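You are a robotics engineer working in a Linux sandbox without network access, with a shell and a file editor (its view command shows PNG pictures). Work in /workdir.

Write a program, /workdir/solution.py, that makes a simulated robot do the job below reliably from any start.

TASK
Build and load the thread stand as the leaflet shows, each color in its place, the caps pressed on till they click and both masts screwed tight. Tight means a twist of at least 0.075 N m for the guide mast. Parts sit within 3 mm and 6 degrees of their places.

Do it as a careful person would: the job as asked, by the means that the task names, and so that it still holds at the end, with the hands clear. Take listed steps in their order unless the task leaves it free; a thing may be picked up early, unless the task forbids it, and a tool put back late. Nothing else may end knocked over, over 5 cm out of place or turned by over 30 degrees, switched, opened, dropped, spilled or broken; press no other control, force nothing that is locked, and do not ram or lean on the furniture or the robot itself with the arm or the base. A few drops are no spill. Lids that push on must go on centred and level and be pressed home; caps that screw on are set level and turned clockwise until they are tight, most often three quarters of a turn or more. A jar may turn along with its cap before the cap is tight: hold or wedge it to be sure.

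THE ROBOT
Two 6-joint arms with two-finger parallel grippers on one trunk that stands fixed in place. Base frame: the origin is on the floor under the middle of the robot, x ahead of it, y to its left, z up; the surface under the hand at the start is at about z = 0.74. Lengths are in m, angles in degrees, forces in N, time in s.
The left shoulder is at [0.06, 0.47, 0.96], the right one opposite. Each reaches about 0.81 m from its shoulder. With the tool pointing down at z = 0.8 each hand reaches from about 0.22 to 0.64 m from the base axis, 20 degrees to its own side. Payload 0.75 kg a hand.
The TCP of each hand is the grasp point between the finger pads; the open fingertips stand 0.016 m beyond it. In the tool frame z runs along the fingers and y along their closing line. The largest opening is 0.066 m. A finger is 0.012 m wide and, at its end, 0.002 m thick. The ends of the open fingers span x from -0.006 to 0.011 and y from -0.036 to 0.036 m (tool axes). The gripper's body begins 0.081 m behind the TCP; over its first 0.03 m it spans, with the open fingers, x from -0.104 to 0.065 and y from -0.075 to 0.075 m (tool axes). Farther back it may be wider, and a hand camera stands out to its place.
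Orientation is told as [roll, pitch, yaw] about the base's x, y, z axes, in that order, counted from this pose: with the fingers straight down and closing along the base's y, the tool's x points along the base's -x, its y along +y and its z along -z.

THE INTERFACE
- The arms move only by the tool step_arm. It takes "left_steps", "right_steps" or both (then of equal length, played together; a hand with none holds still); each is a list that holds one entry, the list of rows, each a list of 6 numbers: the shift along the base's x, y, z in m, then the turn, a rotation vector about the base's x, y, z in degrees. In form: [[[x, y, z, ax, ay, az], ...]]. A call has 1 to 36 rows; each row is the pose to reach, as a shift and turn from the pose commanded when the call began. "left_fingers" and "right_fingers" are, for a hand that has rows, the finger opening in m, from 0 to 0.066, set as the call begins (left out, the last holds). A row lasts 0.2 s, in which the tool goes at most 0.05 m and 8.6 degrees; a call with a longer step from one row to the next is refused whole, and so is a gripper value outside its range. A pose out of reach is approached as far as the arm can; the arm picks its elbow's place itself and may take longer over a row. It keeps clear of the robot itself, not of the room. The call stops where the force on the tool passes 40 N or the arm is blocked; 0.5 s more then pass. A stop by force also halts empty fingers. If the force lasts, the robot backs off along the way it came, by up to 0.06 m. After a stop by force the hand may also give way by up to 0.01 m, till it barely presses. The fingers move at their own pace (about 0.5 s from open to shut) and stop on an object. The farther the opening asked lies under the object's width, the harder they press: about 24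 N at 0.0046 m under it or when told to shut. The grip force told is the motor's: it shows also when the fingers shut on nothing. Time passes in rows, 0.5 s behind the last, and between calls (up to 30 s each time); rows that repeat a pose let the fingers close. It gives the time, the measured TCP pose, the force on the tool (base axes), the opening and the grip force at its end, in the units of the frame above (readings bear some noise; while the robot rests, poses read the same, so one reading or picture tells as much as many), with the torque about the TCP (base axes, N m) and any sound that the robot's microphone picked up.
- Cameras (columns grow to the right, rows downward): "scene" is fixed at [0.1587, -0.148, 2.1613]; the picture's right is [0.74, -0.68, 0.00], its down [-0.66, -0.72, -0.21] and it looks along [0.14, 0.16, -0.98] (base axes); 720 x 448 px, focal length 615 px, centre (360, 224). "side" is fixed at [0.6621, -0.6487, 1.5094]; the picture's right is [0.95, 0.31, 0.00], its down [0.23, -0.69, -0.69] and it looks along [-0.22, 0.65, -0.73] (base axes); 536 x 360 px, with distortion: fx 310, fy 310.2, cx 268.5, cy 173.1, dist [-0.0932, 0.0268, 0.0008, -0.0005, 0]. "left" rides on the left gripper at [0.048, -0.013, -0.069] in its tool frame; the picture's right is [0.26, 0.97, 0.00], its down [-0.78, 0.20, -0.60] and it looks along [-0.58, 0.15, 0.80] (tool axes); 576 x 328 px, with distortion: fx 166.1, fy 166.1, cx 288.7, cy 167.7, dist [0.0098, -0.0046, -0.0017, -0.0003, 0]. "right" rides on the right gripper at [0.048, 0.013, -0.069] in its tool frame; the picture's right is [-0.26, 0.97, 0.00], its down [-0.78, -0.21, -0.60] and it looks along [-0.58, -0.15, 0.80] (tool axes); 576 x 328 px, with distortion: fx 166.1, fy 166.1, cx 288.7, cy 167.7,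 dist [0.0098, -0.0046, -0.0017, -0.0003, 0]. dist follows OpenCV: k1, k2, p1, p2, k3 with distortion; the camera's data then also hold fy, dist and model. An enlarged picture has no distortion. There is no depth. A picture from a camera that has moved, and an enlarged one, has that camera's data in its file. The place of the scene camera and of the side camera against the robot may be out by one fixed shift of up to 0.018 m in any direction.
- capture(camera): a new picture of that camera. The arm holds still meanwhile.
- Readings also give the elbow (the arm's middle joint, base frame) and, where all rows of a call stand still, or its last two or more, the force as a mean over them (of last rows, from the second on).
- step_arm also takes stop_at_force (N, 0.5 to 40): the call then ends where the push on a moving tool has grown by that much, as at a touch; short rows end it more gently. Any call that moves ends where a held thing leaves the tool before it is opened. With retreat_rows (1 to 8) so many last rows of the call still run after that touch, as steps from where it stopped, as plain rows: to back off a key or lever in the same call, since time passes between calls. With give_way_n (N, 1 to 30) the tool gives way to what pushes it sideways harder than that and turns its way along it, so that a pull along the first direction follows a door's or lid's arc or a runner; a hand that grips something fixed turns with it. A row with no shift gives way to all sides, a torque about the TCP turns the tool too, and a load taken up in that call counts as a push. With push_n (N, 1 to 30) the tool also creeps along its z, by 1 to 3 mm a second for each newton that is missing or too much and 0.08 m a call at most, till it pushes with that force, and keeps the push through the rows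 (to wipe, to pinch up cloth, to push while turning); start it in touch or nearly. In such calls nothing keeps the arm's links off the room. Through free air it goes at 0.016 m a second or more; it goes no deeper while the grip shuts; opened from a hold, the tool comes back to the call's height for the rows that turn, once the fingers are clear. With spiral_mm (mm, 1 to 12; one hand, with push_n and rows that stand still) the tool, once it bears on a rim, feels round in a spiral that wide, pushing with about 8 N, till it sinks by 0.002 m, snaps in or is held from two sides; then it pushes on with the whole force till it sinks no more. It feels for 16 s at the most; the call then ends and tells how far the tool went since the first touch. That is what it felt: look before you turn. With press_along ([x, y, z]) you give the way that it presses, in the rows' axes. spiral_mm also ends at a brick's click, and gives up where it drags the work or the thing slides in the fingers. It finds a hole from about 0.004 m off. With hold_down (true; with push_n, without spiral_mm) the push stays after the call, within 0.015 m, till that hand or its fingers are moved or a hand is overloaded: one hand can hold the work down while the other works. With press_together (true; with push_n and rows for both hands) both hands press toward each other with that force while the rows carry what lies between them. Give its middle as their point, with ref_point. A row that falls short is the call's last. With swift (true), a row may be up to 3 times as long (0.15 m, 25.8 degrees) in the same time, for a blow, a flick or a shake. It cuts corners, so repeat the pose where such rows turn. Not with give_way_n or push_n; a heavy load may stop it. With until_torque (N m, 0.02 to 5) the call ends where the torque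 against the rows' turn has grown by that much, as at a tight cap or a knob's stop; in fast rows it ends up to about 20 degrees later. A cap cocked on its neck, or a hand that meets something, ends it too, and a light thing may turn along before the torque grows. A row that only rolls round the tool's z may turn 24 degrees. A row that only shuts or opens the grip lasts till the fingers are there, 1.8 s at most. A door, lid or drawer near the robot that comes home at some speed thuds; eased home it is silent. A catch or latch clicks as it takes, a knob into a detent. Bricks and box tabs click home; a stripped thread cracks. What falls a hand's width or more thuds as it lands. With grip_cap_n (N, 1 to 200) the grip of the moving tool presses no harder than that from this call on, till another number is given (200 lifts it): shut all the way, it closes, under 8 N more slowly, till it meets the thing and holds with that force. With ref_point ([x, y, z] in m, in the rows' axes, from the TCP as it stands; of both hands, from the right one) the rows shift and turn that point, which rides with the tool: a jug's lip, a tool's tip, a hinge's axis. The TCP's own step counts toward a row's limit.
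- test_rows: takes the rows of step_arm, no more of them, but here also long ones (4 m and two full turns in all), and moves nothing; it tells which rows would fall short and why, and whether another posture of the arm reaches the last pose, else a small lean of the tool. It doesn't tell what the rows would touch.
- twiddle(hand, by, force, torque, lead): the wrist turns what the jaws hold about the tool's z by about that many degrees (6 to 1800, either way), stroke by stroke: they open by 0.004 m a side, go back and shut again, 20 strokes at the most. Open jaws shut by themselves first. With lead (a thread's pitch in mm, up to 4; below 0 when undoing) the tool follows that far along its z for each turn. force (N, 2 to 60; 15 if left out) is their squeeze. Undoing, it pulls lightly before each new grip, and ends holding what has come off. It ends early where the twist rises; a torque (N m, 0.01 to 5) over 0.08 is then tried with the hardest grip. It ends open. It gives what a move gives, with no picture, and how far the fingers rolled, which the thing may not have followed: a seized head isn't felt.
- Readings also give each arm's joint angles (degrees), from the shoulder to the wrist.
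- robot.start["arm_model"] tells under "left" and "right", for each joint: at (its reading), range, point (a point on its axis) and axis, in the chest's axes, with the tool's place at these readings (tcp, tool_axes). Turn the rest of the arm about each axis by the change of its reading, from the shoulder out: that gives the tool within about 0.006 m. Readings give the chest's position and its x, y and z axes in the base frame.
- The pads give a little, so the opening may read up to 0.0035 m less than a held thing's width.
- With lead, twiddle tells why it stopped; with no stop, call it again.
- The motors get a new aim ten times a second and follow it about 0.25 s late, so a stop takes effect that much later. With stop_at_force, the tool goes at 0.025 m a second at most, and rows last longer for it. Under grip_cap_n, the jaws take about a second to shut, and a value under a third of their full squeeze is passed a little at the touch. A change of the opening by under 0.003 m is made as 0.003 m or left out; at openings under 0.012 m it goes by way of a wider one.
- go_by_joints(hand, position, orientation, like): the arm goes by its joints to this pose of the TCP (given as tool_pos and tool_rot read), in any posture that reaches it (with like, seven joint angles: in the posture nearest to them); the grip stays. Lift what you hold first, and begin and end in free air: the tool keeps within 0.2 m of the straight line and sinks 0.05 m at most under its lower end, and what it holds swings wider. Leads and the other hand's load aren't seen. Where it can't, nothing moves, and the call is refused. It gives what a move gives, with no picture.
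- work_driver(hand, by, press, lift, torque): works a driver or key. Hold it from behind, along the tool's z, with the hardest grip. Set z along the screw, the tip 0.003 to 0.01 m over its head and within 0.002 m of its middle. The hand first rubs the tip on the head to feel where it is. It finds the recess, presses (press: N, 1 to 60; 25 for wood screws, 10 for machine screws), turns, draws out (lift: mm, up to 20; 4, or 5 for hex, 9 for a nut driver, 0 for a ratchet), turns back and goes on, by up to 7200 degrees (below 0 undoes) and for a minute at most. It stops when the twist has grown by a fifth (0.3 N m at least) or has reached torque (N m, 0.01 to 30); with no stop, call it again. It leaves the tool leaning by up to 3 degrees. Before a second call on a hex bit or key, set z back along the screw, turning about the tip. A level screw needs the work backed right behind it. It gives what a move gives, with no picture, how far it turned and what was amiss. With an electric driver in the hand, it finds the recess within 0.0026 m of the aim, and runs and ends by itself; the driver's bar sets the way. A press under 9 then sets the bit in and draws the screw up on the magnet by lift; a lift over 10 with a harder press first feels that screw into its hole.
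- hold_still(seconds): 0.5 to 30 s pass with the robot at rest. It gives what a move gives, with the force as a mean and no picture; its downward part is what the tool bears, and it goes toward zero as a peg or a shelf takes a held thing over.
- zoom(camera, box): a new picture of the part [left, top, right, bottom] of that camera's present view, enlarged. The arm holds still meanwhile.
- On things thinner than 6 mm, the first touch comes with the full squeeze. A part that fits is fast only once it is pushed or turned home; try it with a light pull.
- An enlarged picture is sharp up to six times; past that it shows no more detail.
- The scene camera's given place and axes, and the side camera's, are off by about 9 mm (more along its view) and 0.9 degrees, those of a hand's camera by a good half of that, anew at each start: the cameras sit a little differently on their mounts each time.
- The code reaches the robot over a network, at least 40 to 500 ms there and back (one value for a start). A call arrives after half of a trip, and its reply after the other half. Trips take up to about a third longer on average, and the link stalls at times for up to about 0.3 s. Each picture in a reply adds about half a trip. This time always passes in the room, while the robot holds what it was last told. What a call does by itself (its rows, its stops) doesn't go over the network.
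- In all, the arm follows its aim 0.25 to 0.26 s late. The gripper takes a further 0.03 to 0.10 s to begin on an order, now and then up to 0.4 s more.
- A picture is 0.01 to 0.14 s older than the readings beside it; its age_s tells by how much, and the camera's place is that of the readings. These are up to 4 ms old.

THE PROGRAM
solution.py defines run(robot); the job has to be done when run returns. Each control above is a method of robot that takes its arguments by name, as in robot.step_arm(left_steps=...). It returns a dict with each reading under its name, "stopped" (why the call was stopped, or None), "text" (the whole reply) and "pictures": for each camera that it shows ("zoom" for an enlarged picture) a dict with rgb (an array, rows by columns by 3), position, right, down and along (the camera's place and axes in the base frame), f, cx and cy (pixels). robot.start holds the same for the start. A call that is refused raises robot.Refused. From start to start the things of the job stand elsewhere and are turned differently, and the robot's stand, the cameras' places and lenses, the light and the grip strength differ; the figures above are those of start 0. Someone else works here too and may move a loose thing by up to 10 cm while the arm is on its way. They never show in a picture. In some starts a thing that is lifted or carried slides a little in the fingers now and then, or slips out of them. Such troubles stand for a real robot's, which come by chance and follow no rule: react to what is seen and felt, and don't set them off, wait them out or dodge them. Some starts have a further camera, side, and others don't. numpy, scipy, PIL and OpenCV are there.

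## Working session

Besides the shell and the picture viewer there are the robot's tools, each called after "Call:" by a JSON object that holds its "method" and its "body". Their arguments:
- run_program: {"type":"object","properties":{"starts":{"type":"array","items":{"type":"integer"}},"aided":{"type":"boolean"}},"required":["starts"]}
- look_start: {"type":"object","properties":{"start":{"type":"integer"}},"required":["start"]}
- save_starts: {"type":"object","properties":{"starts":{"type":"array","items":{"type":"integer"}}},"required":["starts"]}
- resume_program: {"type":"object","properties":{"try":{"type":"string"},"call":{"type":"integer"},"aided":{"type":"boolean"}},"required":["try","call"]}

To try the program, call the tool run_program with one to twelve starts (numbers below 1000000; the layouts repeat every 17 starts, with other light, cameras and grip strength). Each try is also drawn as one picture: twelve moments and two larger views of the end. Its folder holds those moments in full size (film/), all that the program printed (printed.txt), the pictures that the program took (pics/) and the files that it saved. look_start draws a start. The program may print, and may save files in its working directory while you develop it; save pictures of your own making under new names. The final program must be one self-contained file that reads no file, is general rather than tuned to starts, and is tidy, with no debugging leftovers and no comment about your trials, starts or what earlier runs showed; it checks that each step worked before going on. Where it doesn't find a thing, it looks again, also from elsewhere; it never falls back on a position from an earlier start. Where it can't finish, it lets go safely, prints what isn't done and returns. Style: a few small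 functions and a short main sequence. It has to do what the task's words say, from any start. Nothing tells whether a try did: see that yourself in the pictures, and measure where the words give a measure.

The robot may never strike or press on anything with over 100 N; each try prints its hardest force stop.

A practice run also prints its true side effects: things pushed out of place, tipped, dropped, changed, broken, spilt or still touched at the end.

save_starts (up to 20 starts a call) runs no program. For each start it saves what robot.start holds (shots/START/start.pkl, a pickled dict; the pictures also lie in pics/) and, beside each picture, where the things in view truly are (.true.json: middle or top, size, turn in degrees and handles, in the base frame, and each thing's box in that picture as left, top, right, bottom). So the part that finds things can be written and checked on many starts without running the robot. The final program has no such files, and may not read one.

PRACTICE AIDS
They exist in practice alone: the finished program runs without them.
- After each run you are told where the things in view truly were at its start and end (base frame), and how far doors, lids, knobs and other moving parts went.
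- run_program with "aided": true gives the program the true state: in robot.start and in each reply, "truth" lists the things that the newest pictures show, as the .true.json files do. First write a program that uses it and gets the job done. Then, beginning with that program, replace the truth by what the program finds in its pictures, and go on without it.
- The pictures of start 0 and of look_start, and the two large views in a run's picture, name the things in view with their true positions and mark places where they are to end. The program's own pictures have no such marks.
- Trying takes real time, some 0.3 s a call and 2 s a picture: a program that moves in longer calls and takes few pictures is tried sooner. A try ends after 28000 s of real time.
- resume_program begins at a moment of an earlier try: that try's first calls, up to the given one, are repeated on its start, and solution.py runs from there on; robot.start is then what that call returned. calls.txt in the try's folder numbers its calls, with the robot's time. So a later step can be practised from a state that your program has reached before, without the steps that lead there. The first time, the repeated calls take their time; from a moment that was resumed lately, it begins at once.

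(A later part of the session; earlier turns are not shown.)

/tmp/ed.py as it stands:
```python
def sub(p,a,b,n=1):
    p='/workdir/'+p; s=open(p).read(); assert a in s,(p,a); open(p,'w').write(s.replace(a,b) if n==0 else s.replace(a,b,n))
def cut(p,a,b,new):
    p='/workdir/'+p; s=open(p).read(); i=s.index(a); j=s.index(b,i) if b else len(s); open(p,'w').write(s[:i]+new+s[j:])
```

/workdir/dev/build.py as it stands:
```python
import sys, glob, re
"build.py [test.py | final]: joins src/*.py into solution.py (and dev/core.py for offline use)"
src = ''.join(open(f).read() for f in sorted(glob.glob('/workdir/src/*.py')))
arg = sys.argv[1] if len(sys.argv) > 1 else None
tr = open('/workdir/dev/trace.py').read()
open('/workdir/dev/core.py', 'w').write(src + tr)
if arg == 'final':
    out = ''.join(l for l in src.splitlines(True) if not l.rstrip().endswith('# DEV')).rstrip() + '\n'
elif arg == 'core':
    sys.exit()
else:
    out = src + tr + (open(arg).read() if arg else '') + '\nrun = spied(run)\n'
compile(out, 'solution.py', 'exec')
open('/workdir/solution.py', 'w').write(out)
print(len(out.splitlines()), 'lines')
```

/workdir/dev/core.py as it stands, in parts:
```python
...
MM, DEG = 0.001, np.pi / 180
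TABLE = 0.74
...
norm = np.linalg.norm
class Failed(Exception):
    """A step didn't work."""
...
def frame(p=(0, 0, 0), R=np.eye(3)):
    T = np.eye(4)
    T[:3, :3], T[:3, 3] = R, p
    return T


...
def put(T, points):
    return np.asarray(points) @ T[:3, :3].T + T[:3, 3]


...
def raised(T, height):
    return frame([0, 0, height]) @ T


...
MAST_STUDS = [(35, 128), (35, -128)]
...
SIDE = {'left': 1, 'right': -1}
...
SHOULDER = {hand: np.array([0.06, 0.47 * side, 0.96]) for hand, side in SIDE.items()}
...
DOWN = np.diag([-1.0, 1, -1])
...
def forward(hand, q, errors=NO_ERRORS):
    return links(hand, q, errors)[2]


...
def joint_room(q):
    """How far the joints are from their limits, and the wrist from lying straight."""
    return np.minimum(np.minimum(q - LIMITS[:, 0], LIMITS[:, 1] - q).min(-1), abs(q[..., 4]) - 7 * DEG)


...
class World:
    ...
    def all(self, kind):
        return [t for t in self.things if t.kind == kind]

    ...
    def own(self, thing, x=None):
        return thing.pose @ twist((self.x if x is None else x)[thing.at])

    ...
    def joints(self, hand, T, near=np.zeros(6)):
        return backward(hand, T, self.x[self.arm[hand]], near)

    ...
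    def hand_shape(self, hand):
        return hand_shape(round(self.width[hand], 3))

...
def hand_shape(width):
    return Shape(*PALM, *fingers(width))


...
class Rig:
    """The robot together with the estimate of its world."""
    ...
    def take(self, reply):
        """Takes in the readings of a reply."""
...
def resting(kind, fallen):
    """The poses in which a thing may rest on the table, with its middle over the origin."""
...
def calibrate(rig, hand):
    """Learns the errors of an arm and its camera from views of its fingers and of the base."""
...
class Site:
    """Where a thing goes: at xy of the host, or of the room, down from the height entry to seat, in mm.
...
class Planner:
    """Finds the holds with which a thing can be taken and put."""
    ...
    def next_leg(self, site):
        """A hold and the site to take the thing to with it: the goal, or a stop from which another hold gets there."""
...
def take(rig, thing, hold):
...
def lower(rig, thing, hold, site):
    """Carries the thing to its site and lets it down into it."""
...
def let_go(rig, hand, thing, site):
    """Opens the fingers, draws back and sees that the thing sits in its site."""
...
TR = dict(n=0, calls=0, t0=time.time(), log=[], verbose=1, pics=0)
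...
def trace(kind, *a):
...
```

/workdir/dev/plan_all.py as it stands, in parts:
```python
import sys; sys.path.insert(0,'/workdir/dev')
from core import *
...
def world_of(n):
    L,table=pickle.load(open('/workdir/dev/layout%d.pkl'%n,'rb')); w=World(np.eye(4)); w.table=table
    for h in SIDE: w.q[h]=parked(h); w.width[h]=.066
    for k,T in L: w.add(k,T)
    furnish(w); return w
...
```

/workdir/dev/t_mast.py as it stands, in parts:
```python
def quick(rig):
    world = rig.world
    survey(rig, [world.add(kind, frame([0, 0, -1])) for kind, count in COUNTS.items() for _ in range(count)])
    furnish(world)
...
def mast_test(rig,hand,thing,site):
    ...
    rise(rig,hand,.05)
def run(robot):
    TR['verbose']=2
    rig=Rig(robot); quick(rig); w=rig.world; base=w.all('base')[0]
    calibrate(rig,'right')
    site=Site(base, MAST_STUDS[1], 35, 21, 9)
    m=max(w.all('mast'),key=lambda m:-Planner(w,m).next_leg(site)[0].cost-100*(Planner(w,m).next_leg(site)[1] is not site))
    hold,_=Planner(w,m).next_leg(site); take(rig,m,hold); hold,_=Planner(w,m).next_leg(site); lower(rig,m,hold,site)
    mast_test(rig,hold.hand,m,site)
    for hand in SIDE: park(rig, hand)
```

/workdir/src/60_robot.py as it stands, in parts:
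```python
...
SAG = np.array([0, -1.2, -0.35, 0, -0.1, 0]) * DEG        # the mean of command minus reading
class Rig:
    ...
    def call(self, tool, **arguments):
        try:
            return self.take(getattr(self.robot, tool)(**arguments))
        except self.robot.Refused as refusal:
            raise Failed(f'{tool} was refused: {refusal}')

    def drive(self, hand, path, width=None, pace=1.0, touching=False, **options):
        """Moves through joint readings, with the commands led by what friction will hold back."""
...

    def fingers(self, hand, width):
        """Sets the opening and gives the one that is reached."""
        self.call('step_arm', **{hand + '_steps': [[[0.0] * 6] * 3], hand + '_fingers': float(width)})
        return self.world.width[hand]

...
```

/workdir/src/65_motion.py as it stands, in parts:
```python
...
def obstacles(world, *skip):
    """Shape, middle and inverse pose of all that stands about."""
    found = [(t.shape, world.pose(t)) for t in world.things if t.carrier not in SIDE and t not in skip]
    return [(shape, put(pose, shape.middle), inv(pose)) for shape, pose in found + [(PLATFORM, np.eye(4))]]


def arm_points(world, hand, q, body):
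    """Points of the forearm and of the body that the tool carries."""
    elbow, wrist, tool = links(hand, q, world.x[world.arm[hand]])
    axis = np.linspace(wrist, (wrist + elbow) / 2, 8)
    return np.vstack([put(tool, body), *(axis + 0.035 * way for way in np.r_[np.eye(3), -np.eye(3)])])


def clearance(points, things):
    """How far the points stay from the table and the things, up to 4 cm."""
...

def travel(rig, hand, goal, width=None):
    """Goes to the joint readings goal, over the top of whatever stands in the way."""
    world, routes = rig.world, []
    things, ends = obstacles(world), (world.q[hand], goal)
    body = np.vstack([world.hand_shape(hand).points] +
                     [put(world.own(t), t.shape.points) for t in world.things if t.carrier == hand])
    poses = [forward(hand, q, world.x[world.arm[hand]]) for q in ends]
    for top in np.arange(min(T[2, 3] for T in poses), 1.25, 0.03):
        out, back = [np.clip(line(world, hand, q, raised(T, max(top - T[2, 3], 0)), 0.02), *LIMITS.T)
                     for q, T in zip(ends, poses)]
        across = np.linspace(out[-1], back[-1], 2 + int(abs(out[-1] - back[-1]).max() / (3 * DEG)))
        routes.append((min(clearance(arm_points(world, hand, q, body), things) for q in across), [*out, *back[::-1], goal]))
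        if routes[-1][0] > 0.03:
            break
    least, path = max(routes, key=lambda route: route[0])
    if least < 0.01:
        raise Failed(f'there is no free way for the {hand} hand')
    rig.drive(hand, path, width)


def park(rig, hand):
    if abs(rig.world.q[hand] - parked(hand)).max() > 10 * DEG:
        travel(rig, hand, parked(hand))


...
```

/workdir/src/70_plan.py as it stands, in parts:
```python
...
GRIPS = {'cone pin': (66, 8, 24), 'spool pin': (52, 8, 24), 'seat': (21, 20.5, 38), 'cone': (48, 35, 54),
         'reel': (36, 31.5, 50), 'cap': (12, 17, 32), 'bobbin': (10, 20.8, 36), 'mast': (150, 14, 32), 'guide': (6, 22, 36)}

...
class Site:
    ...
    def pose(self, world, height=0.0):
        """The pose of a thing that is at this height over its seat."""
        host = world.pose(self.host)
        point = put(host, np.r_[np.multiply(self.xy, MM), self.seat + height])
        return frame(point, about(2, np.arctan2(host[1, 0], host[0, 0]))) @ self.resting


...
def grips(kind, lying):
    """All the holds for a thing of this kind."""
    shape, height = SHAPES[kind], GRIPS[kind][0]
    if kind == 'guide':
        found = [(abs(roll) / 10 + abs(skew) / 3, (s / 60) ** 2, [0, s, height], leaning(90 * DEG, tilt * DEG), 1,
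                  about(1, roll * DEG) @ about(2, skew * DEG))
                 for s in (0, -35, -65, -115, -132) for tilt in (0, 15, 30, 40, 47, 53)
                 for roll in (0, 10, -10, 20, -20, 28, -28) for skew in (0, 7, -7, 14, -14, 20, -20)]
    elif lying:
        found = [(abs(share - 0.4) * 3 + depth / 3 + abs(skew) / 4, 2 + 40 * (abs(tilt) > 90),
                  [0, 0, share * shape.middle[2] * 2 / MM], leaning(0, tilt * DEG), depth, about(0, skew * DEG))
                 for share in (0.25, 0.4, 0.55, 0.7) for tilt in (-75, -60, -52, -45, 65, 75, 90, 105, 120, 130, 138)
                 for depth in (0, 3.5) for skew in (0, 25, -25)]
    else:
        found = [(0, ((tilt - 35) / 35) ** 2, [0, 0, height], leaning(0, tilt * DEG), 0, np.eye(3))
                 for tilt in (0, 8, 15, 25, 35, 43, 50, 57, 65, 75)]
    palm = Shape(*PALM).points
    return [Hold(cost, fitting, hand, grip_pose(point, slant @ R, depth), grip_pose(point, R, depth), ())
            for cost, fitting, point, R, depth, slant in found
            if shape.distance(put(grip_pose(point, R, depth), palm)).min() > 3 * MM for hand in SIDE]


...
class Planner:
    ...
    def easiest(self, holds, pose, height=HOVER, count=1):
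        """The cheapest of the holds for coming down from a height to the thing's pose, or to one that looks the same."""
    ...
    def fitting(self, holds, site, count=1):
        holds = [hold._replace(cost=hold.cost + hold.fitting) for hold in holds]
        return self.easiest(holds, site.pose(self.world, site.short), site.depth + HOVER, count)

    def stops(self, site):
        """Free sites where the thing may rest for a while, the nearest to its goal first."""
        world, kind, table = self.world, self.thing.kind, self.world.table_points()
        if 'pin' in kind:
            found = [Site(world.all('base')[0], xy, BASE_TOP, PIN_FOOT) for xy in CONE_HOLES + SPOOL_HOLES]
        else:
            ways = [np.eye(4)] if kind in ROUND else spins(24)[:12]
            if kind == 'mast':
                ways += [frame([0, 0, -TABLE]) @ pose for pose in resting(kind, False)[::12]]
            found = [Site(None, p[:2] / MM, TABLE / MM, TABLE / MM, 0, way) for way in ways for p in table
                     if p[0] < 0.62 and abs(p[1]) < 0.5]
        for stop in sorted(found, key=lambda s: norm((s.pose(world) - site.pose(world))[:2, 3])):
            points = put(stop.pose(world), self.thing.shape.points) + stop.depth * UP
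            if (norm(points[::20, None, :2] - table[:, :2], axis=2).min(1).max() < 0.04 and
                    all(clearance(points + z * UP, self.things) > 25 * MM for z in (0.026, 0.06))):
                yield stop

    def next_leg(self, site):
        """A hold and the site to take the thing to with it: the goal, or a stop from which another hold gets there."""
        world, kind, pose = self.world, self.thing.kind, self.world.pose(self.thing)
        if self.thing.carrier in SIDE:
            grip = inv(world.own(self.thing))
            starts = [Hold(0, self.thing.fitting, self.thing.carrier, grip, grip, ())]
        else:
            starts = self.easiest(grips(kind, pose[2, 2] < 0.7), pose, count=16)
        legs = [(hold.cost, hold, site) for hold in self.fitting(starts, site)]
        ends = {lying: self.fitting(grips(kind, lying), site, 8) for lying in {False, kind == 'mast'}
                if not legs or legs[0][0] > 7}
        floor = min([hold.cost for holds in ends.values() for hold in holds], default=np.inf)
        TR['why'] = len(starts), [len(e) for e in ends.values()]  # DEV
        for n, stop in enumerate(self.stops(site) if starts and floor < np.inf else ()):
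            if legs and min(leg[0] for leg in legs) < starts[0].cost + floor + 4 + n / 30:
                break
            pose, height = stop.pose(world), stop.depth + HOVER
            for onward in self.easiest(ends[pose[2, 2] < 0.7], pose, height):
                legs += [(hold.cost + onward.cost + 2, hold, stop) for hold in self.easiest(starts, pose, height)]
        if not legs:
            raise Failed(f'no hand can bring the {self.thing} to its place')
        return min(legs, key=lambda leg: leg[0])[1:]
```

```bash
cd /workdir; python dev/build.py core; timeout 560 python dev/plan_all.py 0 1 2 3 4 5 6 7 8 & timeout 560 python dev/plan_all.py 9 10 11 12 13 14 15 16; wait
```

```text
9 10s ceL35:1>R15:1 mtR-60@96:4r-7 mtR75@70:3 geR30@-66:4r-10
0 11s mtR75@70:3(3s)r7>L25@150:0 mtR75@70:3 geL30@-116:9r20
10 11s ceL65:0>R15:1 mtR75@71:9r22>L25@150:0 mtR90@70:6r-7 geR30@-116:7r-10
1 10s ceL65:1>R15:1 ceR65:11 mtR65@96:5r7 mtR75@70:3 geR15@-115:7r-10
11 10s mtR120@44:2>L75@70:3 mtR75@70:2 geL30@-116:9r20
2 11s mtL120@70:1>L90@70:3 mtR75@70:3 geR30@-116:9r-20
12 11s mtR90@70:7(3s)r-30>L90@70:3r7 mtR75@70:3 geR30@-116:8r-10
3 11s stL8:0>R25:1 ceL15:0>R25:1 mtR-60@96:4 mtR75@70:3 geL47@-116:7
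4 10s bnR35:2>R25:3 mtR90@96:6r-7 mtR75@70:3 geL40@-116:7r10
13 11s ceL0:0>R35:1 mtR75@70:1>L25@150:0 mtR138@41:11r-30>R90@70:3 geR30@-116:10r-20
5 12s stL43:1>R15:1 ceL65:1>R15:1 ceL43:1>R15:1 rlL43:1>R15:1 mtR-45@70:4r-7 mtR90@70:3 geR15@-65:5r-10
14 11s stL35:1>R15:1 ceL43:2>R15:1 ceL50:1>R15:1 rlL65:1>R15:1 mtR75@96:4 mtR75@70:3 geR30@-116:10r-20
6 8s ceL65:0>R15:1 ceL57:11 mtR75@96:6r7 mtR75@70:3r7 geR40@-116:7
15 10s stL8:0>R25:1 mtR-60@96:4 mtR75@70:3 geR30@-116:8r-10
7 9s mtR-45@96:3>L75@70:3 mtR-45@70:4r-7 geR30@-116:7r-10
16 12s stL57:1>R25:1 ceL65:0>R25:1 ceL35:1>R25:1 mtR120@44:2r7>L75@70:3 mtR75@70:2 **guide FAIL (0, [8])**
8 9s ceL43:2>R15:1 rlL65:1>R15:1 mtR-52@70:4 mtR75@70:3 geR30@-66:7
```

```bash
cd /workdir; cat /tmp/ed.py; cat > /tmp/e1.py <<'EOF'
import sys; sys.path.insert(0,'/tmp')
from ed import *
cut('src/65_motion.py','def travel(','def park(','''def lifted(world, hand, q, top):
    """Joint readings on a way up to the height top: straight as far as the joints allow, else by the shoulder alone."""
    path, tool = [q], lambda q: forward(hand, q, world.x[world.arm[hand]])
    for _ in np.arange(tool(q)[2, 3], top, 0.015):
        last = path[-1]
        q = world.joints(hand, raised(tool(last), 0.015), last)
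        straight = joint_room(q) > min(0, joint_room(last)) and abs(q - last).max() < 8 * DEG
        path.append(q if straight else last - [0, 1.5 * DEG, 0, 0, 0, 0])
    return path


def travel(rig, hand, goal, width=None):
    """Goes to the joint readings goal, over the top of whatever stands in the way."""
    world, routes = rig.world, []
    things, ends = obstacles(world), (world.q[hand], goal)
    body = np.vstack([world.hand_shape(hand).points] +
                     [put(world.own(t), t.shape.points) for t in world.things if t.carrier == hand])
    for top in np.arange(min(forward(hand, q, world.x[world.arm[hand]])[2, 3] for q in ends), 1.25, 0.03):
        out, back = [lifted(world, hand, q, top) for q in ends]
        across = np.linspace(out[-1], back[-1], 2 + int(abs(out[-1] - back[-1]).max() / (3 * DEG)))
        routes.append((min(clearance(arm_points(world, hand, q, body), things) for q in across), out, across, back))
        if routes[-1][0] > 0.03:
            break
    least, out, across, back = max(routes, key=lambda route: route[0])
    if least < 0.01:
        raise Failed(f'there is no free way for the {hand} hand')
    if across[0, 4] * across[-1, 4] < 0:
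        bent = across[:, 4] * np.sign(across[0, 4])
        rig.drive(hand, out + list(across[bent > 10 * DEG][-1:]))
        rig.swing(hand, [*across[bent < -10 * DEG], across[-1]][0])
        out = []
    rig.drive(hand, out + back[::-1], width)


''')
sub('src/60_robot.py','''    def fingers(self, hand, width):''','''    def swing(self, hand, q):
        """Goes by the joints, which takes the wrist safely through lying straight."""
        T, side = forward(hand, q + SAG), SIDE[hand]
        reply = self.call('go_by_joints', hand=hand, position=T[:3, 3].tolist(),
                          orientation=Rotation.from_matrix(T[:3, :3] @ DOWN).as_euler('xyz', degrees=True).tolist(),
                          like=np.insert(q / DEG * [-side, 1, 1, -side, 1, -side], 2, 0).tolist())
        self.slack[hand] = q - self.world.q[hand]
        trace('drive', hand, self.slack[hand], self.slack[hand], reply)  # DEV
        if reply['stopped']:
            raise Failed(f"the {hand} hand was stopped: {reply['stopped']}")

    def fingers(self, hand, width):''')
sub('src/70_plan.py',"'mast': (150, 14, 32)","'mast': (105, 14, 32)")
sub('src/70_plan.py',"abs(skew) / 4, 2 + 40 * (abs(tilt) > 90),","abs(skew) / 4, np.inf,")
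sub('src/70_plan.py',"found = [(0, ((tilt - 35) / 35) ** 2, [0, 0, height]","found = [(0, ((tilt - 25) / 15 if kind == 'mast' else (tilt - 35) / 35) ** 2, [0, 0, height]")
sub('src/70_plan.py',"""            if kind == 'mast':
                ways += [frame([0, 0, -TABLE]) @ pose for pose in resting(kind, False)[::12]]
""","")
sub('src/70_plan.py',"""        ends = {lying: self.fitting(grips(kind, lying), site, 8) for lying in {False, kind == 'mast'}
                if not legs or legs[0][0] > 7}
        floor = min([hold.cost for holds in ends.values() for hold in holds], default=np.inf)
        TR['why'] = len(starts), [len(e) for e in ends.values()]  # DEV
        for n, stop in enumerate(self.stops(site) if starts and floor < np.inf else ()):
            if legs and min(leg[0] for leg in legs) < starts[0].cost + floor + 4 + n / 30:""","""        ends = self.fitting(grips(kind, False), site, 8) if not legs or legs[0][0] > 7 else []
        TR['why'] = len(starts), len(ends)  # DEV
        for n, stop in enumerate(self.stops(site) if starts and ends else ()):
            if legs and min(leg[0] for leg in legs) < starts[0].cost + ends[0].cost + 4 + n / 30:""")
sub('src/70_plan.py',"self.easiest(ends[pose[2, 2] < 0.7], pose, height)","self.easiest(ends, pose, height)")
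EOF
python /tmp/e1.py; python dev/build.py core; timeout 560 python dev/plan_all.py 0 1 2 3 4 5 6 7 8 & timeout 560 python dev/plan_all.py 9 10 11 12 13 14 15 16; wait
cat > /tmp/d.py <<'EOF'
import sys; sys.path.insert(0,'/workdir/dev')
from plan_all import *
for n in range(17):
    w=world_of(n); b=w.pose(w.all('base')[0]); g=w.pose(w.all('guide')[0])
    s=[put(b,np.r_[xy,21]*MM) for xy in MAST_STUDS]
    print(n,'base',np.round(b[:2,3],2),'%.0f'%(np.arctan2(b[1,0],b[0,0])/DEG),'studs',[(round(norm((p-SHOULDER['left'])[:2]),2),round(norm((p-SHOULDER['right'])[:2]),2)) for p in s],'guide',np.round(g[:2,3],2),'%.0f'%(np.arctan2(g[1,0],g[0,0])/DEG))
EOF
python /tmp/d.py | sed 's/np.float64//g'
```

```text
def sub(p,a,b,n=1):
    p='/workdir/'+p; s=open(p).read(); assert a in s,(p,a); open(p,'w').write(s.replace(a,b) if n==0 else s.replace(a,b,n))
def cut(p,a,b,new):
    p='/workdir/'+p; s=open(p).read(); i=s.index(a); j=s.index(b,i) if b else len(s); open(p,'w').write(s[:i]+new+s[j:])
0 9s mtR75@70:1r7>L25@105:0 mtR65@70:1>R25@105:0 geL30@-116:9r20
9 11s ceL35:1>R15:1 mtR-45@70:3r-7>L25@105:0 mtR65@70:1>R25@105:0 geR30@-66:4r-10
1 11s ceL65:1>R15:1 ceR65:11 mtR75@96:3r7>L25@105:0 mtR65@70:1>R25@105:0 geR15@-115:7r-10
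10 10s ceL65:0>R15:1 mtR75@71:7r22>L25@105:0 mtR90@70:4r-7>R25@105:0 geR30@-116:7r-10
11 8s mtR90@70:3r15>L25@105:0 mtR65@70:0>R25@105:0 geL30@-116:9r20
2 10s mtR75@70:2>L25@105:0 mtR65@70:1>R25@105:0 geR30@-116:9r-20
12 9s mtR90@70:6r-30>L25@105:0 mtR75@70:1>R25@105:0 geR30@-116:8r-10
3 11s stL8:0>R25:1 ceL15:0>R25:1 mtR-60@122:3>L25@105:0 mtR75@70:1>R25@105:0 geL47@-116:7
13 8s ceL0:0>R35:1 mtR75@70:1>L25@105:0 **mast FAIL (6, 8)** geR30@-116:10r-20
4 11s bnR35:2>R25:3 mtR90@70:2r-7>L25@105:0 mtR65@70:1>R25@105:0 geL40@-116:7r10
14 12s stL35:1>R15:1 ceL43:2>R15:1 ceL50:1>R15:1 rlL65:1>R15:1 mtR75@70:1>R35@105:1 mtR75@70:1>R25@105:0 geR30@-116:10r-20
5 12s stL43:1>R15:1 ceL65:1>R15:1 ceL43:1>R15:1 rlL43:1>R15:1 mtR-45@70:2r-7>L25@105:0 mtR90@96:2>R25@105:0 geR15@-65:5r-10
15 11s stL8:0>R25:1 mtR-60@122:3>L25@105:0 mtR75@70:1>R25@105:0 geR30@-116:8r-10
6 9s ceL65:0>R15:1 ceL57:11 mtR75@96:3r7>L25@105:0 mtR75@70:1r7>R25@105:0 geR40@-116:7
16 12s stL57:1>R25:1 ceL65:0>R25:1 ceL35:1>R25:1 **mast FAIL (16, 8)** mtR75@70:1>R25@105:0 **guide FAIL (0, 8)**
7 8s mtR75@70:2>L25@105:0 mtR-45@70:2r-7>R25@105:0 geR30@-116:7r-10
8 11s ceL43:2>R15:1 rlL65:1>R15:1 mtR65@70:2>L25@105:0 mtR65@70:1>R25@105:0 geR30@-66:7
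0 base [0.47 0.06] 6 studs [((0.51), (0.79)), ((0.7), (0.61))] guide [0.64 0.04] 1
1 base [ 0.47 -0.07] 4 studs [((0.6), (0.69)), ((0.8), (0.53))] guide [ 0.61 -0.1 ] 3
2 base [0.47 0.05] 0 studs [((0.53), (0.78)), ((0.7), (0.59))] guide [ 0.6  -0.01] 4
3 base [ 0.47 -0.05] 0 studs [((0.59), (0.71)), ((0.79), (0.54))] guide [ 0.62 -0.02] 12
4 base [ 0.48 -0.01] 179 studs [((0.71), (0.51)), ((0.52), (0.7))] guide [ 0.62 -0.02] 10
5 base [ 0.47 -0.11] -0 studs [((0.64), (0.66)), ((0.84), (0.5))] guide [ 0.62 -0.08] -15
6 base [ 0.47 -0.09] 3 studs [((0.62), (0.67)), ((0.82), (0.52))] guide [ 0.61 -0.09] -1
7 base [0.47 0.04] -6 studs [((0.55), (0.78)), ((0.71), (0.58))] guide [ 0.64 -0.03] -10
8 base [ 0.48 -0.11] 1 studs [((0.64), (0.66)), ((0.84), (0.51))] guide [ 0.6  -0.08] -2
9 base [ 0.48 -0.07] -3 studs [((0.62), (0.7)), ((0.81), (0.52))] guide [ 0.62 -0.11] -4
10 base [ 0.46 -0.06] -1 studs [((0.59), (0.69)), ((0.79), (0.52))] guide [ 0.6  -0.05] 0
11 base [ 0.48 -0.01] 1 studs [((0.57), (0.74)), ((0.76), (0.56))] guide [0.61 0.03] -3
12 base [0.48 0.02] -1 studs [((0.56), (0.77)), ((0.73), (0.58))] guide [ 0.6  -0.01] -0
13 base [ 0.52 -0.02] -1 studs [((0.61), (0.76)), ((0.79), (0.59))] guide [ 0.65 -0.12] 4
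14 base [ 0.51 -0.17] 4 studs [((0.7), (0.64)), ((0.91), (0.52))] guide [ 0.7  -0.13] -9
15 base [ 0.47 -0.05] 0 studs [((0.59), (0.7)), ((0.78), (0.53))] guide [ 0.62 -0.04] -2
16 base [ 0.53 -0.12] -1 studs [((0.69), (0.69)), ((0.88), (0.55))] guide [ 0.66 -0.07] 4
```

```bash
cd /workdir; cat > /tmp/e2.py <<'EOF'
import sys; sys.path.insert(0,'/tmp')
from ed import *
cut('dev/t_mast.py','def run(robot)',None,'''def run(robot):
    TR['verbose']=2
    rig=Rig(robot); quick(rig); w=rig.world; base=w.all('base')[0]
    calibrate(rig,'right')
    site=Site(base, MAST_STUDS[int(w.pose(base)[0,0]>0)], 35, 21, 9)
    m=max(w.all('mast'),key=lambda m:-Planner(w,m).next_leg(site)[0].cost)
    while 1:
        hold,goal=Planner(w,m).next_leg(site); take(rig,m,hold); hold,goal=Planner(w,m).next_leg(site); lower(rig,m,hold,goal)
        if goal is site: break
        let_go(rig,hold.hand,m,goal)
    mast_test(rig,hold.hand,m,site)
    for hand in SIDE: park(rig, hand)
''')
EOF
python /tmp/e2.py; python dev/build.py dev/t_mast.py
```

```text
1553 lines
```

Call:
{"method": "run_program", "body": {"starts": [28,22]}}

```text
start 28: the program ran to its end; ended at 332 s after 128 calls; force stops 0; side effects: none; picture: runs/023_start28/film.png
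truly, at the start (base frame, m): thread stand base middle [0.478, -0.012, 0.759], turned -89.0 degrees; cone pin middle [0.434, -0.219, 0.791], turned -100.0 degrees; cone seat middle [0.313, 0.318, 0.756], turned -86.0 degrees; thread cone middle [0.409, 0.382, 0.775], turned -174.0 degrees; cone pin middle [0.425, -0.268, 0.791], turned -100.0 degrees; cone seat middle [0.356, 0.081, 0.756], turned -49.0 degrees; thread cone middle [0.437, 0.205, 0.775], turned -92.0 degrees; cone pin middle [0.416, -0.317, 0.791], turned -100.0 degrees; cone seat middle [0.356, 0.205, 0.756], turned 122.0 degrees; thread cone middle [0.501, 0.315, 0.775], turned 166.0 degrees; spool pin middle [0.38, -0.234, 0.784], turned -100.0 degrees; thread reel middle [0.626, 0.375, 0.765], turned -17.0 degrees; spool pin middle [0.371, -0.284, 0.784], turned -100.0 degrees; thread reel middle [0.588, 0.483, 0.765], turned 153.0 degrees; wound bobbin middle [0.3, -0.203, 0.746], turned -169.0 degrees; thread guide middle [0.614, 0.035, 0.756], turned -94.0 degrees
truly, at the end (base frame, m): thread stand base middle [0.523, -0.07, 0.759], turned -96.0 degrees; cone pin middle [0.434, -0.236, 0.791], turned -101.0 degrees; cone seat middle [0.313, 0.318, 0.756], turned -86.0 degrees; thread cone middle [0.409, 0.382, 0.775], turned -174.0 degrees; cone pin middle [0.424, -0.285, 0.791], turned -101.0 degrees; cone seat middle [0.356, 0.081, 0.756], turned -49.0 degrees; thread cone middle [0.437, 0.205, 0.775], turned -92.0 degrees; cone pin middle [0.411, -0.336, 0.791], turned -101.0 degrees; cone seat middle [0.356, 0.205, 0.756], turned 122.0 degrees; thread cone middle [0.501, 0.315, 0.775], turned 166.0 degrees; spool pin middle [0.38, -0.25, 0.784], turned -102.0 degrees; thread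 reel middle [0.626, 0.375, 0.765], turned -17.0 degrees; spool pin middle [0.37, -0.299, 0.784], turned -102.0 degrees; thread reel middle [0.588, 0.483, 0.765], turned 153.0 degrees; wound bobbin middle [0.3, -0.203, 0.746], turned -169.0 degrees; thread guide middle [0.624, 0.034, 0.756], turned -88.0 degrees
pressed off [-0.7 -0.3 4.6] tilt [0.1 0.1] F [10.1 5.8 7.5] T [0.02 0.06 0.08] lag [0.2 1.5 0.6 -0.5 1.1 0.4]
first stroke 110
turned off [0.2 -0.4 3.3] tilt [0.2 0.1] F [-12.4 -11.7 -1.0] T [ 0.   -0.24  0.13] lag [-0.2 0.2 1.0 0.4 -0.5
free off [0.4 -0.4 2.9] tilt [0.5 0.1] F [4.7 5.3 2.4] T [-0.14  0.2  -0.08] lag [-0.1 0.5 0.6 -0.1 -0.3 0.0]
span 150 tilt 0.0
stroke 0 150 off [-0.0 -0.0 3.9] tilt [0.2 0.1] F [13.2 10.0 -5.5] T [-0.01  0.19  0.06] lag [-0.5 -2.4 3.0 0.
stroke 1 150 off [-0.2 -0.1 3.9] tilt [0.2 0.1] F [4.7 4.1 -1.3] T [ 0.35 -0.26  0.03] lag [-0.6 -2.0 2.1 0.5
stroke 2 150 off [-0.2 -0.1 3.7] tilt [0.2 0.1] F [15.8 11.8 -3.5] T [0.14 0.11 0.03] lag [-0.6 -2.2 2.5 0.4 -
stroke 3 150 off [-0.2 -0.0 3.6] tilt [0.2 0.1] F [16.5 12.6 0.1] T [-0.02  0.1   0.04] lag [-0.7 -1.9 1.8 0.8
stroke 4 150 off [-0.2 0.0 3.4] tilt [0.3 0.1] F [19.0 12.8 0.2] T [0.02 0.18 0.06] lag [-0.7 -2.0 2.0 1.1 -1.
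stroke 5 150 off [-0.2 0.0 3.2] tilt [0.4 0.1] F [17.3 4.2 -0.5] T [0.52 0.03 0.22] lag [0.1 -1.9 1.8 1.7 -0.9
stroke 6 150 off [-0.2 0.0 3.2] tilt [0.4 0.1] F [18.3 4.8 -0.3] T [ 0.47 -0.03  0.2 ] lag [1.0 -1.6 0.7 1.0 0
stroke 7 150 off [-0.2 0.0 3.2] tilt [0.4 0.1] F [7.8 -1.6 -2.8] T [0.4  0.05 0.14] lag [1.7 -1.7 1.4 0.9 -0.1
stroke 8 150 off [-0.2 0.0 3.2] tilt [0.4 0.1] F [-4.8 -13.7 3.9] T [0.31 0.17 0.26] lag [2.6 0.9 0.1 1.3 0.8
stroke 9 150 off [-0.2 0.0 3.2] tilt [0.4 0.1] F [-13.0 -9.6 -0.3] T [ 0.16 -0.12  0.02] lag [1.2 -0.2 1.8 0.7
end off [-0.2 0.0 3.2] tilt [0.4 0.1] F [-14.2 -9.4 -1.5] T [ 0.19 -0.18 -0.01] lag [1.0 1.2 -0.7 -0.4 0.7 -0.
real time 320 s, cpu 35 s, calls 128

start 22: the program ran to its end; ended at 348 s after 125 calls; force stops 0; side effects: none; picture: runs/023_start22/film.png
truly, at the start (base frame, m): thread stand base middle [0.47, -0.112, 0.759], turned -90.0 degrees; cone pin middle [0.49, -0.344, 0.791], turned -92.0 degrees; cone seat middle [0.389, 0.142, 0.756], turned -122.0 degrees; thread cone middle [0.651, 0.109, 0.775], turned 107.0 degrees; cone pin middle [0.489, -0.394, 0.791], turned -92.0 degrees; cone seat middle [0.351, 0.22, 0.756], turned 94.0 degrees; thread cone middle [0.499, 0.18, 0.775], turned 117.0 degrees; cone pin middle [0.487, -0.444, 0.791], turned -92.0 degrees; cone seat middle [0.565, 0.304, 0.756], turned 52.0 degrees; thread cone middle [0.467, 0.095, 0.775], turned 151.0 degrees; spool pin middle [0.44, -0.367, 0.784], turned -92.0 degrees; thread reel middle [0.312, 0.357, 0.765], turned 6.0 degrees; spool pin middle [0.438, -0.417, 0.784], turned -92.0 degrees; thread reel middle [0.615, 0.206, 0.765], turned 52.0 degrees; wound bobbin middle [0.686, -0.35, 0.746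], turned 55.0 degrees; thread guide middle [0.616, -0.084, 0.756], turned -105.0 degrees
truly, at the end (base frame, m): thread stand base middle [0.47, -0.116, 0.759], turned -91.0 degrees; cone pin middle [0.49, -0.344, 0.791], turned -92.0 degrees; cone seat middle [0.389, 0.142, 0.756], turned -122.0 degrees; thread cone middle [0.651, 0.109, 0.775], turned 107.0 degrees; cone pin middle [0.489, -0.394, 0.791], turned -92.0 degrees; cone seat middle [0.351, 0.22, 0.756], turned 94.0 degrees; thread cone middle [0.499, 0.18, 0.775], turned 117.0 degrees; cone pin middle [0.487, -0.444, 0.791], turned -92.0 degrees; cone seat middle [0.565, 0.304, 0.756], turned 52.0 degrees; thread cone middle [0.467, 0.095, 0.775], turned 151.0 degrees; spool pin middle [0.44, -0.367, 0.784], turned -92.0 degrees; thread reel middle [0.312, 0.357, 0.765], turned 6.0 degrees; spool pin middle [0.438, -0.417, 0.784], turned -92.0 degrees; thread reel middle [0.615, 0.206, 0.765], turned 52.0 degrees; wound bobbin middle [0.686, -0.35, 0.746], turned 55.0 degrees; thread guide middle [0.616, -0.084, 0.756], turned -105.0 degrees
pressed off [-0.5 -1.1 5.0] tilt [-0.3 0.2] F [13.4 7.1 9.7] T [ 0.04  0.34 -0.09] lag [-0.5 1.7 0.3 1.1 1.4 -
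first stroke 150
turned off [0.1 0.1 3.8] tilt [0.1 -0.3] F [-21.9 -15.9 -2.2] T [-0.01 -0.16  0.1 ] lag [-0.2 0.6 0.1 0.2 -0.7
free off [0.5 0.1 3.9] tilt [0.1 -0.1] F [-18.6 -12.2 -3.1] T [ 0.21 -0.19  0.08] lag [-0.2 0.8 -0.1 -0.0 -0.2
span 150 tilt 0.0
stroke 0 150 off [0.0 -0.2 3.6] tilt [0.0 -0.3] F [-15.2 -8.4 -0.7] T [ 0.23 -0.02  0.08] lag [-0.4 1.2 -0.7 0
stroke 1 150 off [-0.1 -0.2 3.6] tilt [0.1 -0.3] F [3.1 1.8 -3.2] T [0.11 0.03 0.08] lag [-0.4 -1.1 0.2 0.3 -0
stroke 2 150 off [-0.1 -0.2 3.5] tilt [0.1 -0.3] F [-14.8 -7.9 0.7] T [ 0.15 -0.28  0.13] lag [-0.3 0.8 0.1 -0
stroke 3 150 off [-0.1 -0.2 3.3] tilt [0.2 -0.4] F [2.1 -0.1 -4.7] T [-0.1   0.09  0.06] lag [-0.2 -1.3 0.6 0.
stroke 4 150 off [-0.1 -0.1 3.1] tilt [0.2 -0.4] F [5.5 4.0 -4.0] T [ 0.02 -0.16  0.1 ] lag [-0.2 -1.2 0.6 -0.
stroke 5 150 off [-0.1 -0.1 2.9] tilt [0.2 -0.4] F [4.3 1.8 -4.1] T [-0.1   0.05  0.04] lag [-0.1 -1.1 0.3 0.4
stroke 6 150 off [-0.1 -0.1 2.6] tilt [0.2 -0.4] F [-11.6 -5.9 2.1] T [0.06 0.19 0.08] lag [-0.2 1.2 -0.6 0.1
stroke 7 150 off [-0.1 -0.1 2.4] tilt [0.2 -0.4] F [-10.8 -8.6 3.4] T [-0.02  0.11  0.07] lag [0.1 1.1 -0.6 0.
stroke 8 150 off [-0.1 -0.1 2.2] tilt [0.2 -0.5] F [-4.1 -3.3 1.5] T [0.09 0.22 0.1 ] lag [0.2 0.7 0.1 0.2 -0.
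stroke 9 150 off [-0.2 -0.1 1.9] tilt [0.2 -0.5] F [-7.0 -5.5 0.7] T [ 0.07 -0.01  0.11] lag [-0.2 0.9 0.0 0.6
end off [-0.2 -0.1 1.7] tilt [0.3 -0.5] F [-9.2 -6.8 -0.6] T [ 0.19 -0.19 -0.03] lag [0.1 1.2 -0.6 0.0 0.4 0.0
real time 318 s, cpu 38 s, calls 125
```

```bash
cd /workdir; for s in 28 22; do awk '/^pressed/{f=1} f' runs/023_start$s/trace.txt | grep -v "drive" | cut -c1-170 | head -64; echo; done; grep -n "go_by\|TEXT" runs/023_start28/trace.txt | head; grep -c . runs/023_start28/calls.txt; grep go_by runs/023_start*/calls.txt | cut -c1-200
```

```text
pressed off [-0.7 -0.3 4.6] tilt [0.1 0.1] F [10.1 5.8 7.5] T [0.02 0.06 0.08] lag [0.2 1.5 0.6 -0.5 1.1 0.4]
first stroke 110
   see 40 #58 r base n22 sh 1.00 sur 0.5 d[0.5 -0.6 -0.5] r[0.0 -0.0 -0.2]
   see 41 #58 r mast n137 sh 0.84 sur 0.6 d[-0.1 0.0 0.1] r[0.3 0.2 -0.0]
turned off [0.2 -0.4 3.3] tilt [0.2 0.1] F [-12.4 -11.7 -1.0] T [ 0.   -0.24  0.13] lag [-0.2 0.2 1.0 0.4 -0.5 0.4]
   see 42 #61 r base n21 sh 1.00 sur 0.6 d[2.2 0.6 0.0] r[0.0 -0.0 0.0]
   see 43 #61 r mast n165 sh 0.85 sur 0.8 d[0.4 0.4 -0.5] r[-0.2 0.3 0.0]
free off [0.4 -0.4 2.9] tilt [0.5 0.1] F [4.7 5.3 2.4] T [-0.14  0.2  -0.08] lag [-0.1 0.5 0.6 -0.1 -0.3 0.0]
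span 150 tilt 0.0
   see 44 #64 r base n97 sh 0.83 sur 0.5 d[-0.6 -1.0 -0.2] r[0.1 0.0 -0.3]
   see 45 #64 r mast n217 sh 0.87 sur 1.5 d[-0.9 -0.0 1.3] r[0.3 -0.4 -0.0]
stroke 0 150 off [-0.0 -0.0 3.9] tilt [0.2 0.1] F [13.2 10.0 -5.5] T [-0.01  0.19  0.06] lag [-0.5 -2.4 3.0 0.2 -2.8 0.2]
   see 46 #71 r base n52 sh 0.89 sur 0.7 d[-1.1 -1.5 0.3] r[0.1 0.0 -0.5]
   see 47 #71 r mast n186 sh 0.86 sur 1.2 d[-0.5 -0.6 0.1] r[0.1 -0.2 -0.1]
stroke 1 150 off [-0.2 -0.1 3.9] tilt [0.2 0.1] F [4.7 4.1 -1.3] T [ 0.35 -0.26  0.03] lag [-0.6 -2.0 2.1 0.5 -1.7 -0.2]
   see 48 #77 r base n85 sh 0.89 sur 1.0 d[-1.7 -1.8 -0.0] r[0.0 -0.0 -1.0] MOVED 9
   see 49 #77 r mast n172 sh 0.91 sur 0.7 d[-0.2 0.4 -1.0] r[-0.2 0.1 0.0]
stroke 2 150 off [-0.2 -0.1 3.7] tilt [0.2 0.1] F [15.8 11.8 -3.5] T [0.14 0.11 0.03] lag [-0.6 -2.2 2.5 0.4 -1.9 -0.5]
   see 50 #83 r base n104 sh 0.90 sur 0.9 d[-2.7 -1.1 -0.2] r[-0.0 0.1 -0.7]
   see 51 #83 r mast n180 sh 0.85 sur 1.0 d[-0.6 -0.2 -0.1] r[0.2 -0.5 -0.0]
stroke 3 150 off [-0.2 -0.0 3.6] tilt [0.2 0.1] F [16.5 12.6 0.1] T [-0.02  0.1   0.04] lag [-0.7 -1.9 1.8 0.8 -1.1 -0.6]
   see 52 #90 r base n105 sh 0.88 sur 1.0 d[1.2 -3.5 -0.2] r[-0.0 -0.1 0.1]
   see 53 #90 r mast n186 sh 0.85 sur 1.0 d[0.4 -0.2 -1.4] r[0.1 0.2 -0.0]
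stroke 4 150 off [-0.2 0.0 3.4] tilt [0.3 0.1] F [19.0 12.8 0.2] T [0.02 0.18 0.06] lag [-0.7 -2.0 2.0 1.1 -1.0 -0.5]
   see 54 #96 r base n87 sh 0.89 sur 1.8 d[3.4 -6.6 0.3] r[-0.0 -0.1 0.5] MOVED 14
   see 55 #96 r mast n176 sh 0.89 sur 0.8 d[-0.1 0.2 -1.6] r[-0.2 0.4 -0.0]
stroke 5 150 off [-0.2 0.0 3.2] tilt [0.4 0.1] F [17.3 4.2 -0.5] T [0.52 0.03 0.22] lag [0.1 -1.9 1.8 1.7 -0.9 -0.2]
   see 56 #102 r base n88 sh 0.30 sur 1.2 d[-1.9 -4.6 0.1] r[-0.0 0.1 -0.1]
   see 57 #102 r mast n121 sh 0.26 sur 6.5 d[-2.4 6.3 -2.9] r[7.2 -1.5 3.0] MOVED 591
stroke 6 150 off [-0.2 0.0 3.2] tilt [0.4 0.1] F [18.3 4.8 -0.3] T [ 0.47 -0.03  0.2 ] lag [1.0 -1.6 0.7 1.0 0.4 1.2]
   see 58 #108 r base n100 sh 0.28 sur 2.7 d[-4.4 -10.4 -0.6] r[-0.1 0.1 0.1] MOVED 28
   see 59 #108 r mast n152 sh 0.16 sur 4.4 d[-0.2 0.6 -0.4] r[7.0 5.4 -0.0] MOVED 807
stroke 7 150 off [-0.2 0.0 3.2] tilt [0.4 0.1] F [7.8 -1.6 -2.8] T [0.4  0.05 0.14] lag [1.7 -1.7 1.4 0.9 -0.1 1.4]
   see 60 #114 r base n98 sh 0.24 sur 1.7 d[-3.2 -6.1 -0.4] r[-0.1 0.0 0.1] MOVED 8
   see 61 #114 r mast n144 sh 0.15 sur 6.1 d[1.5 -6.3 -1.2] r[5.5 1.3 -3.7] MOVED 609
stroke 8 150 off [-0.2 0.0 3.2] tilt [0.4 0.1] F [-4.8 -13.7 3.9] T [0.31 0.17 0.26] lag [2.6 0.9 0.1 1.3 0.8 1.7]
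   see 62 #120 r base n80 sh 0.18 sur 3.1 d[6.9 -8.5 -0.5] r[-0.1 -0.0 2.3] MOVED 45
   see 63 #120 r mast n176 sh 0.11 sur 4.7 d[1.3 -5.0 -2.6] r[1.9 -2.2 -2.9] MOVED 132
stroke 9 150 off [-0.2 0.0 3.2] tilt [0.4 0.1] F [-13.0 -9.6 -0.3] T [ 0.16 -0.12  0.02] lag [1.2 -0.2 1.8 0.7 -1.6 0.0]
   see 64 #126 r base n69 sh 0.18 sur 2.6 d[1.5 10.8 0.1] r[0.1 -0.0 0.8] MOVED 23
   see 65 #126 r mast n177 sh 0.06 sur 3.5 d[0.3 0.6 -0.8] r[-4.6 5.0 0.4] MOVED 489
end off [-0.2 0.0 3.2] tilt [0.4 0.1] F [-14.2 -9.4 -1.5] T [ 0.19 -0.18 -0.01] lag [1.0 1.2 -0.7 -0.4 0.7 -0.1]

pressed off [-0.5 -1.1 5.0] tilt [-0.3 0.2] F [13.4 7.1 9.7] T [ 0.04  0.34 -0.09] lag [-0.5 1.7 0.3 1.1 1.4 -1.9]
first stroke 150
   see 40 #59 r base n49 sh 0.83 sur 0.3 d[-0.6 0.9 -0.0] r[0.0 0.0 -0.0]
   see 41 #59 r mast n139 sh 0.74 sur 0.7 d[1.4 -1.8 -0.0] r[-1.1 -0.9 -0.2] MOVED 30
turned off [0.1 0.1 3.8] tilt [0.1 -0.3] F [-21.9 -15.9 -2.2] T [-0.01 -0.16  0.1 ] lag [-0.2 0.6 0.1 0.2 -0.7 0.2]
   see 42 #62 r base n47 sh 0.93 sur 0.1 d[-0.0 0.0 -0.1] r[0.0 -0.0 0.0]
   see 43 #62 r mast n168 sh 0.86 sur 0.7 d[-0.1 -0.5 0.2] r[0.0 0.1 -0.0]
free off [0.5 0.1 3.9] tilt [0.1 -0.1] F [-18.6 -12.2 -3.1] T [ 0.21 -0.19  0.08] lag [-0.2 0.8 -0.1 -0.0 -0.2 -0.1]
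span 150 tilt 0.0
   see 44 #65 r base n112 sh 0.85 sur 1.8 d[0.8 0.2 1.8] r[0.2 0.1 -0.3]
   see 45 #65 r mast n239 sh 0.85 sur 1.2 d[-0.4 0.7 0.5] r[-0.1 -0.1 -0.0]
stroke 0 150 off [0.0 -0.2 3.6] tilt [0.0 -0.3] F [-15.2 -8.4 -0.7] T [ 0.23 -0.02  0.08] lag [-0.4 1.2 -0.7 0.2 -0.3 0.1]
   see 46 #71 r base n56 sh 0.90 sur 0.8 d[1.4 0.2 0.7] r[0.1 -0.0 -0.2]
   see 47 #71 r mast n185 sh 0.83 sur 0.5 d[0.0 0.3 0.4] r[0.2 -0.2 -0.0]
stroke 1 150 off [-0.1 -0.2 3.6] tilt [0.1 -0.3] F [3.1 1.8 -3.2] T [0.11 0.03 0.08] lag [-0.4 -1.1 0.2 0.3 -0.8 0.0]
   see 48 #77 r base n61 sh 0.91 sur 1.0 d[1.7 -0.0 0.9] r[0.1 -0.0 0.1]
   see 49 #77 r mast n184 sh 0.81 sur 0.3 d[-0.1 -0.1 -0.3] r[0.2 -0.2 0.0]
stroke 2 150 off [-0.1 -0.2 3.5] tilt [0.1 -0.3] F [-14.8 -7.9 0.7] T [ 0.15 -0.28  0.13] lag [-0.3 0.8 0.1 -0.0 -1.1 0.5]
   see 50 #82 r base n57 sh 0.87 sur 1.0 d[1.6 -0.2 0.9] r[0.1 -0.0 0.2]
   see 51 #82 r mast n185 sh 0.80 sur 0.5 d[-0.1 -0.2 -0.7] r[0.2 -0.2 0.0]
stroke 3 150 off [-0.1 -0.2 3.3] tilt [0.2 -0.4] F [2.1 -0.1 -4.7] T [-0.1   0.09  0.06] lag [-0.2 -1.3 0.6 0.4 -1.4 0.3]
   see 52 #88 r base n63 sh 0.82 sur 0.8 d[1.7 -0.6 0.7] r[0.1 -0.0 0.1]
   see 53 #88 r mast n185 sh 0.83 sur 0.6 d[-0.1 -0.2 -1.0] r[0.1 -0.2 0.0]
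stroke 4 150 off [-0.1 -0.1 3.1] tilt [0.2 -0.4] F [5.5 4.0 -4.0] T [ 0.02 -0.16  0.1 ] lag [-0.2 -1.2 0.6 -0.1 -0.8 0.6]
   see 54 #94 r base n63 sh 0.84 sur 0.8 d[1.2 -0.6 0.7] r[0.1 -0.0 0.1]
   see 55 #94 r mast n183 sh 0.83 sur 0.7 d[-0.0 -0.1 -1.4] r[0.1 -0.1 0.0]
stroke 5 150 off [-0.1 -0.1 2.9] tilt [0.2 -0.4] F [4.3 1.8 -4.1] T [-0.1   0.05  0.04] lag [-0.1 -1.1 0.3 0.4 -1.0 0.1]
   see 56 #100 r base n53 sh 0.90 sur 0.9 d[1.4 -1.0 0.8] r[0.1 -0.0 -0.1]
   see 57 #100 r mast n181 sh 0.82 sur 0.9 d[-0.3 0.0 -1.6] r[0.1 -0.1 -0.0]
stroke 6 150 off [-0.1 -0.1 2.6] tilt [0.2 -0.4] F [-11.6 -5.9 2.1] T [0.06 0.19 0.08] lag [-0.2 1.2 -0.6 0.1 -0.6 0.4]
   see 58 #105 r base n54 sh 0.91 sur 1.0 d[1.2 -1.3 0.8] r[0.1 -0.0 -0.3]
   see 59 #105 r mast n181 sh 0.82 sur 1.1 d[-0.4 0.3 -1.4] r[-0.0 -0.2 -0.0]
stroke 7 150 off [-0.1 -0.1 2.4] tilt [0.2 -0.4] F [-10.8 -8.6 3.4] T [-0.02  0.11  0.07] lag [0.1 1.1 -0.6 0.4 -0.8 0.2]
   see 60 #111 r base n52 sh 0.91 sur 1.1 d[1.5 -2.3 0.7] r[0.0 -0.0 -0.5]
   see 61 #111 r mast n181 sh 0.82 sur 1.5 d[-0.6 0.4 -1.8] r[-0.1 -0.2 -0.0]
stroke 8 150 off [-0.1 -0.1 2.2] tilt [0.2 -0.5] F [-4.1 -3.3 1.5] T [0.09 0.22 0.1 ] lag [0.2 0.7 0.1 0.2 -0.6 0.7]
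   see 62 #117 r base n64 sh 0.87 sur 1.1 d[1.0 -2.4 0.7] r[0.1 -0.0 -0.5]
   see 63 #117 r mast n181 sh 0.84 sur 1.6 d[-0.6 0.6 -1.5] r[-0.2 -0.3 -0.0]
stroke 9 150 off [-0.2 -0.1 1.9] tilt [0.2 -0.5] F [-7.0 -5.5 0.7] T [ 0.07 -0.01  0.11] lag [-0.2 0.9 0.0 0.6 -0.6 0.5]
   see 64 #123 r base n65 sh 0.90 sur 1.0 d[1.4 -2.0 0.7] r[0.1 -0.0 -0.4]
   see 65 #123 r mast n165 sh 0.89 sur 1.3 d[-0.6 0.2 -1.8] r[-0.1 -0.2 -0.0]
end off [-0.2 -0.1 1.7] tilt [0.3 -0.5] F [-9.2 -6.8 -0.6] T [ 0.19 -0.19 -0.03] lag [0.1 1.2 -0.6 0.0 0.4 0.0]

128
runs/023_start22/calls.txt:20 46.7 s go_by_joints
runs/023_start22/calls.txt:30 63.9 s go_by_joints
runs/023_start28/calls.txt:28 59.0 s go_by_joints
runs/023_start28/calls.txt:39 76.8 s go_by_joints
```

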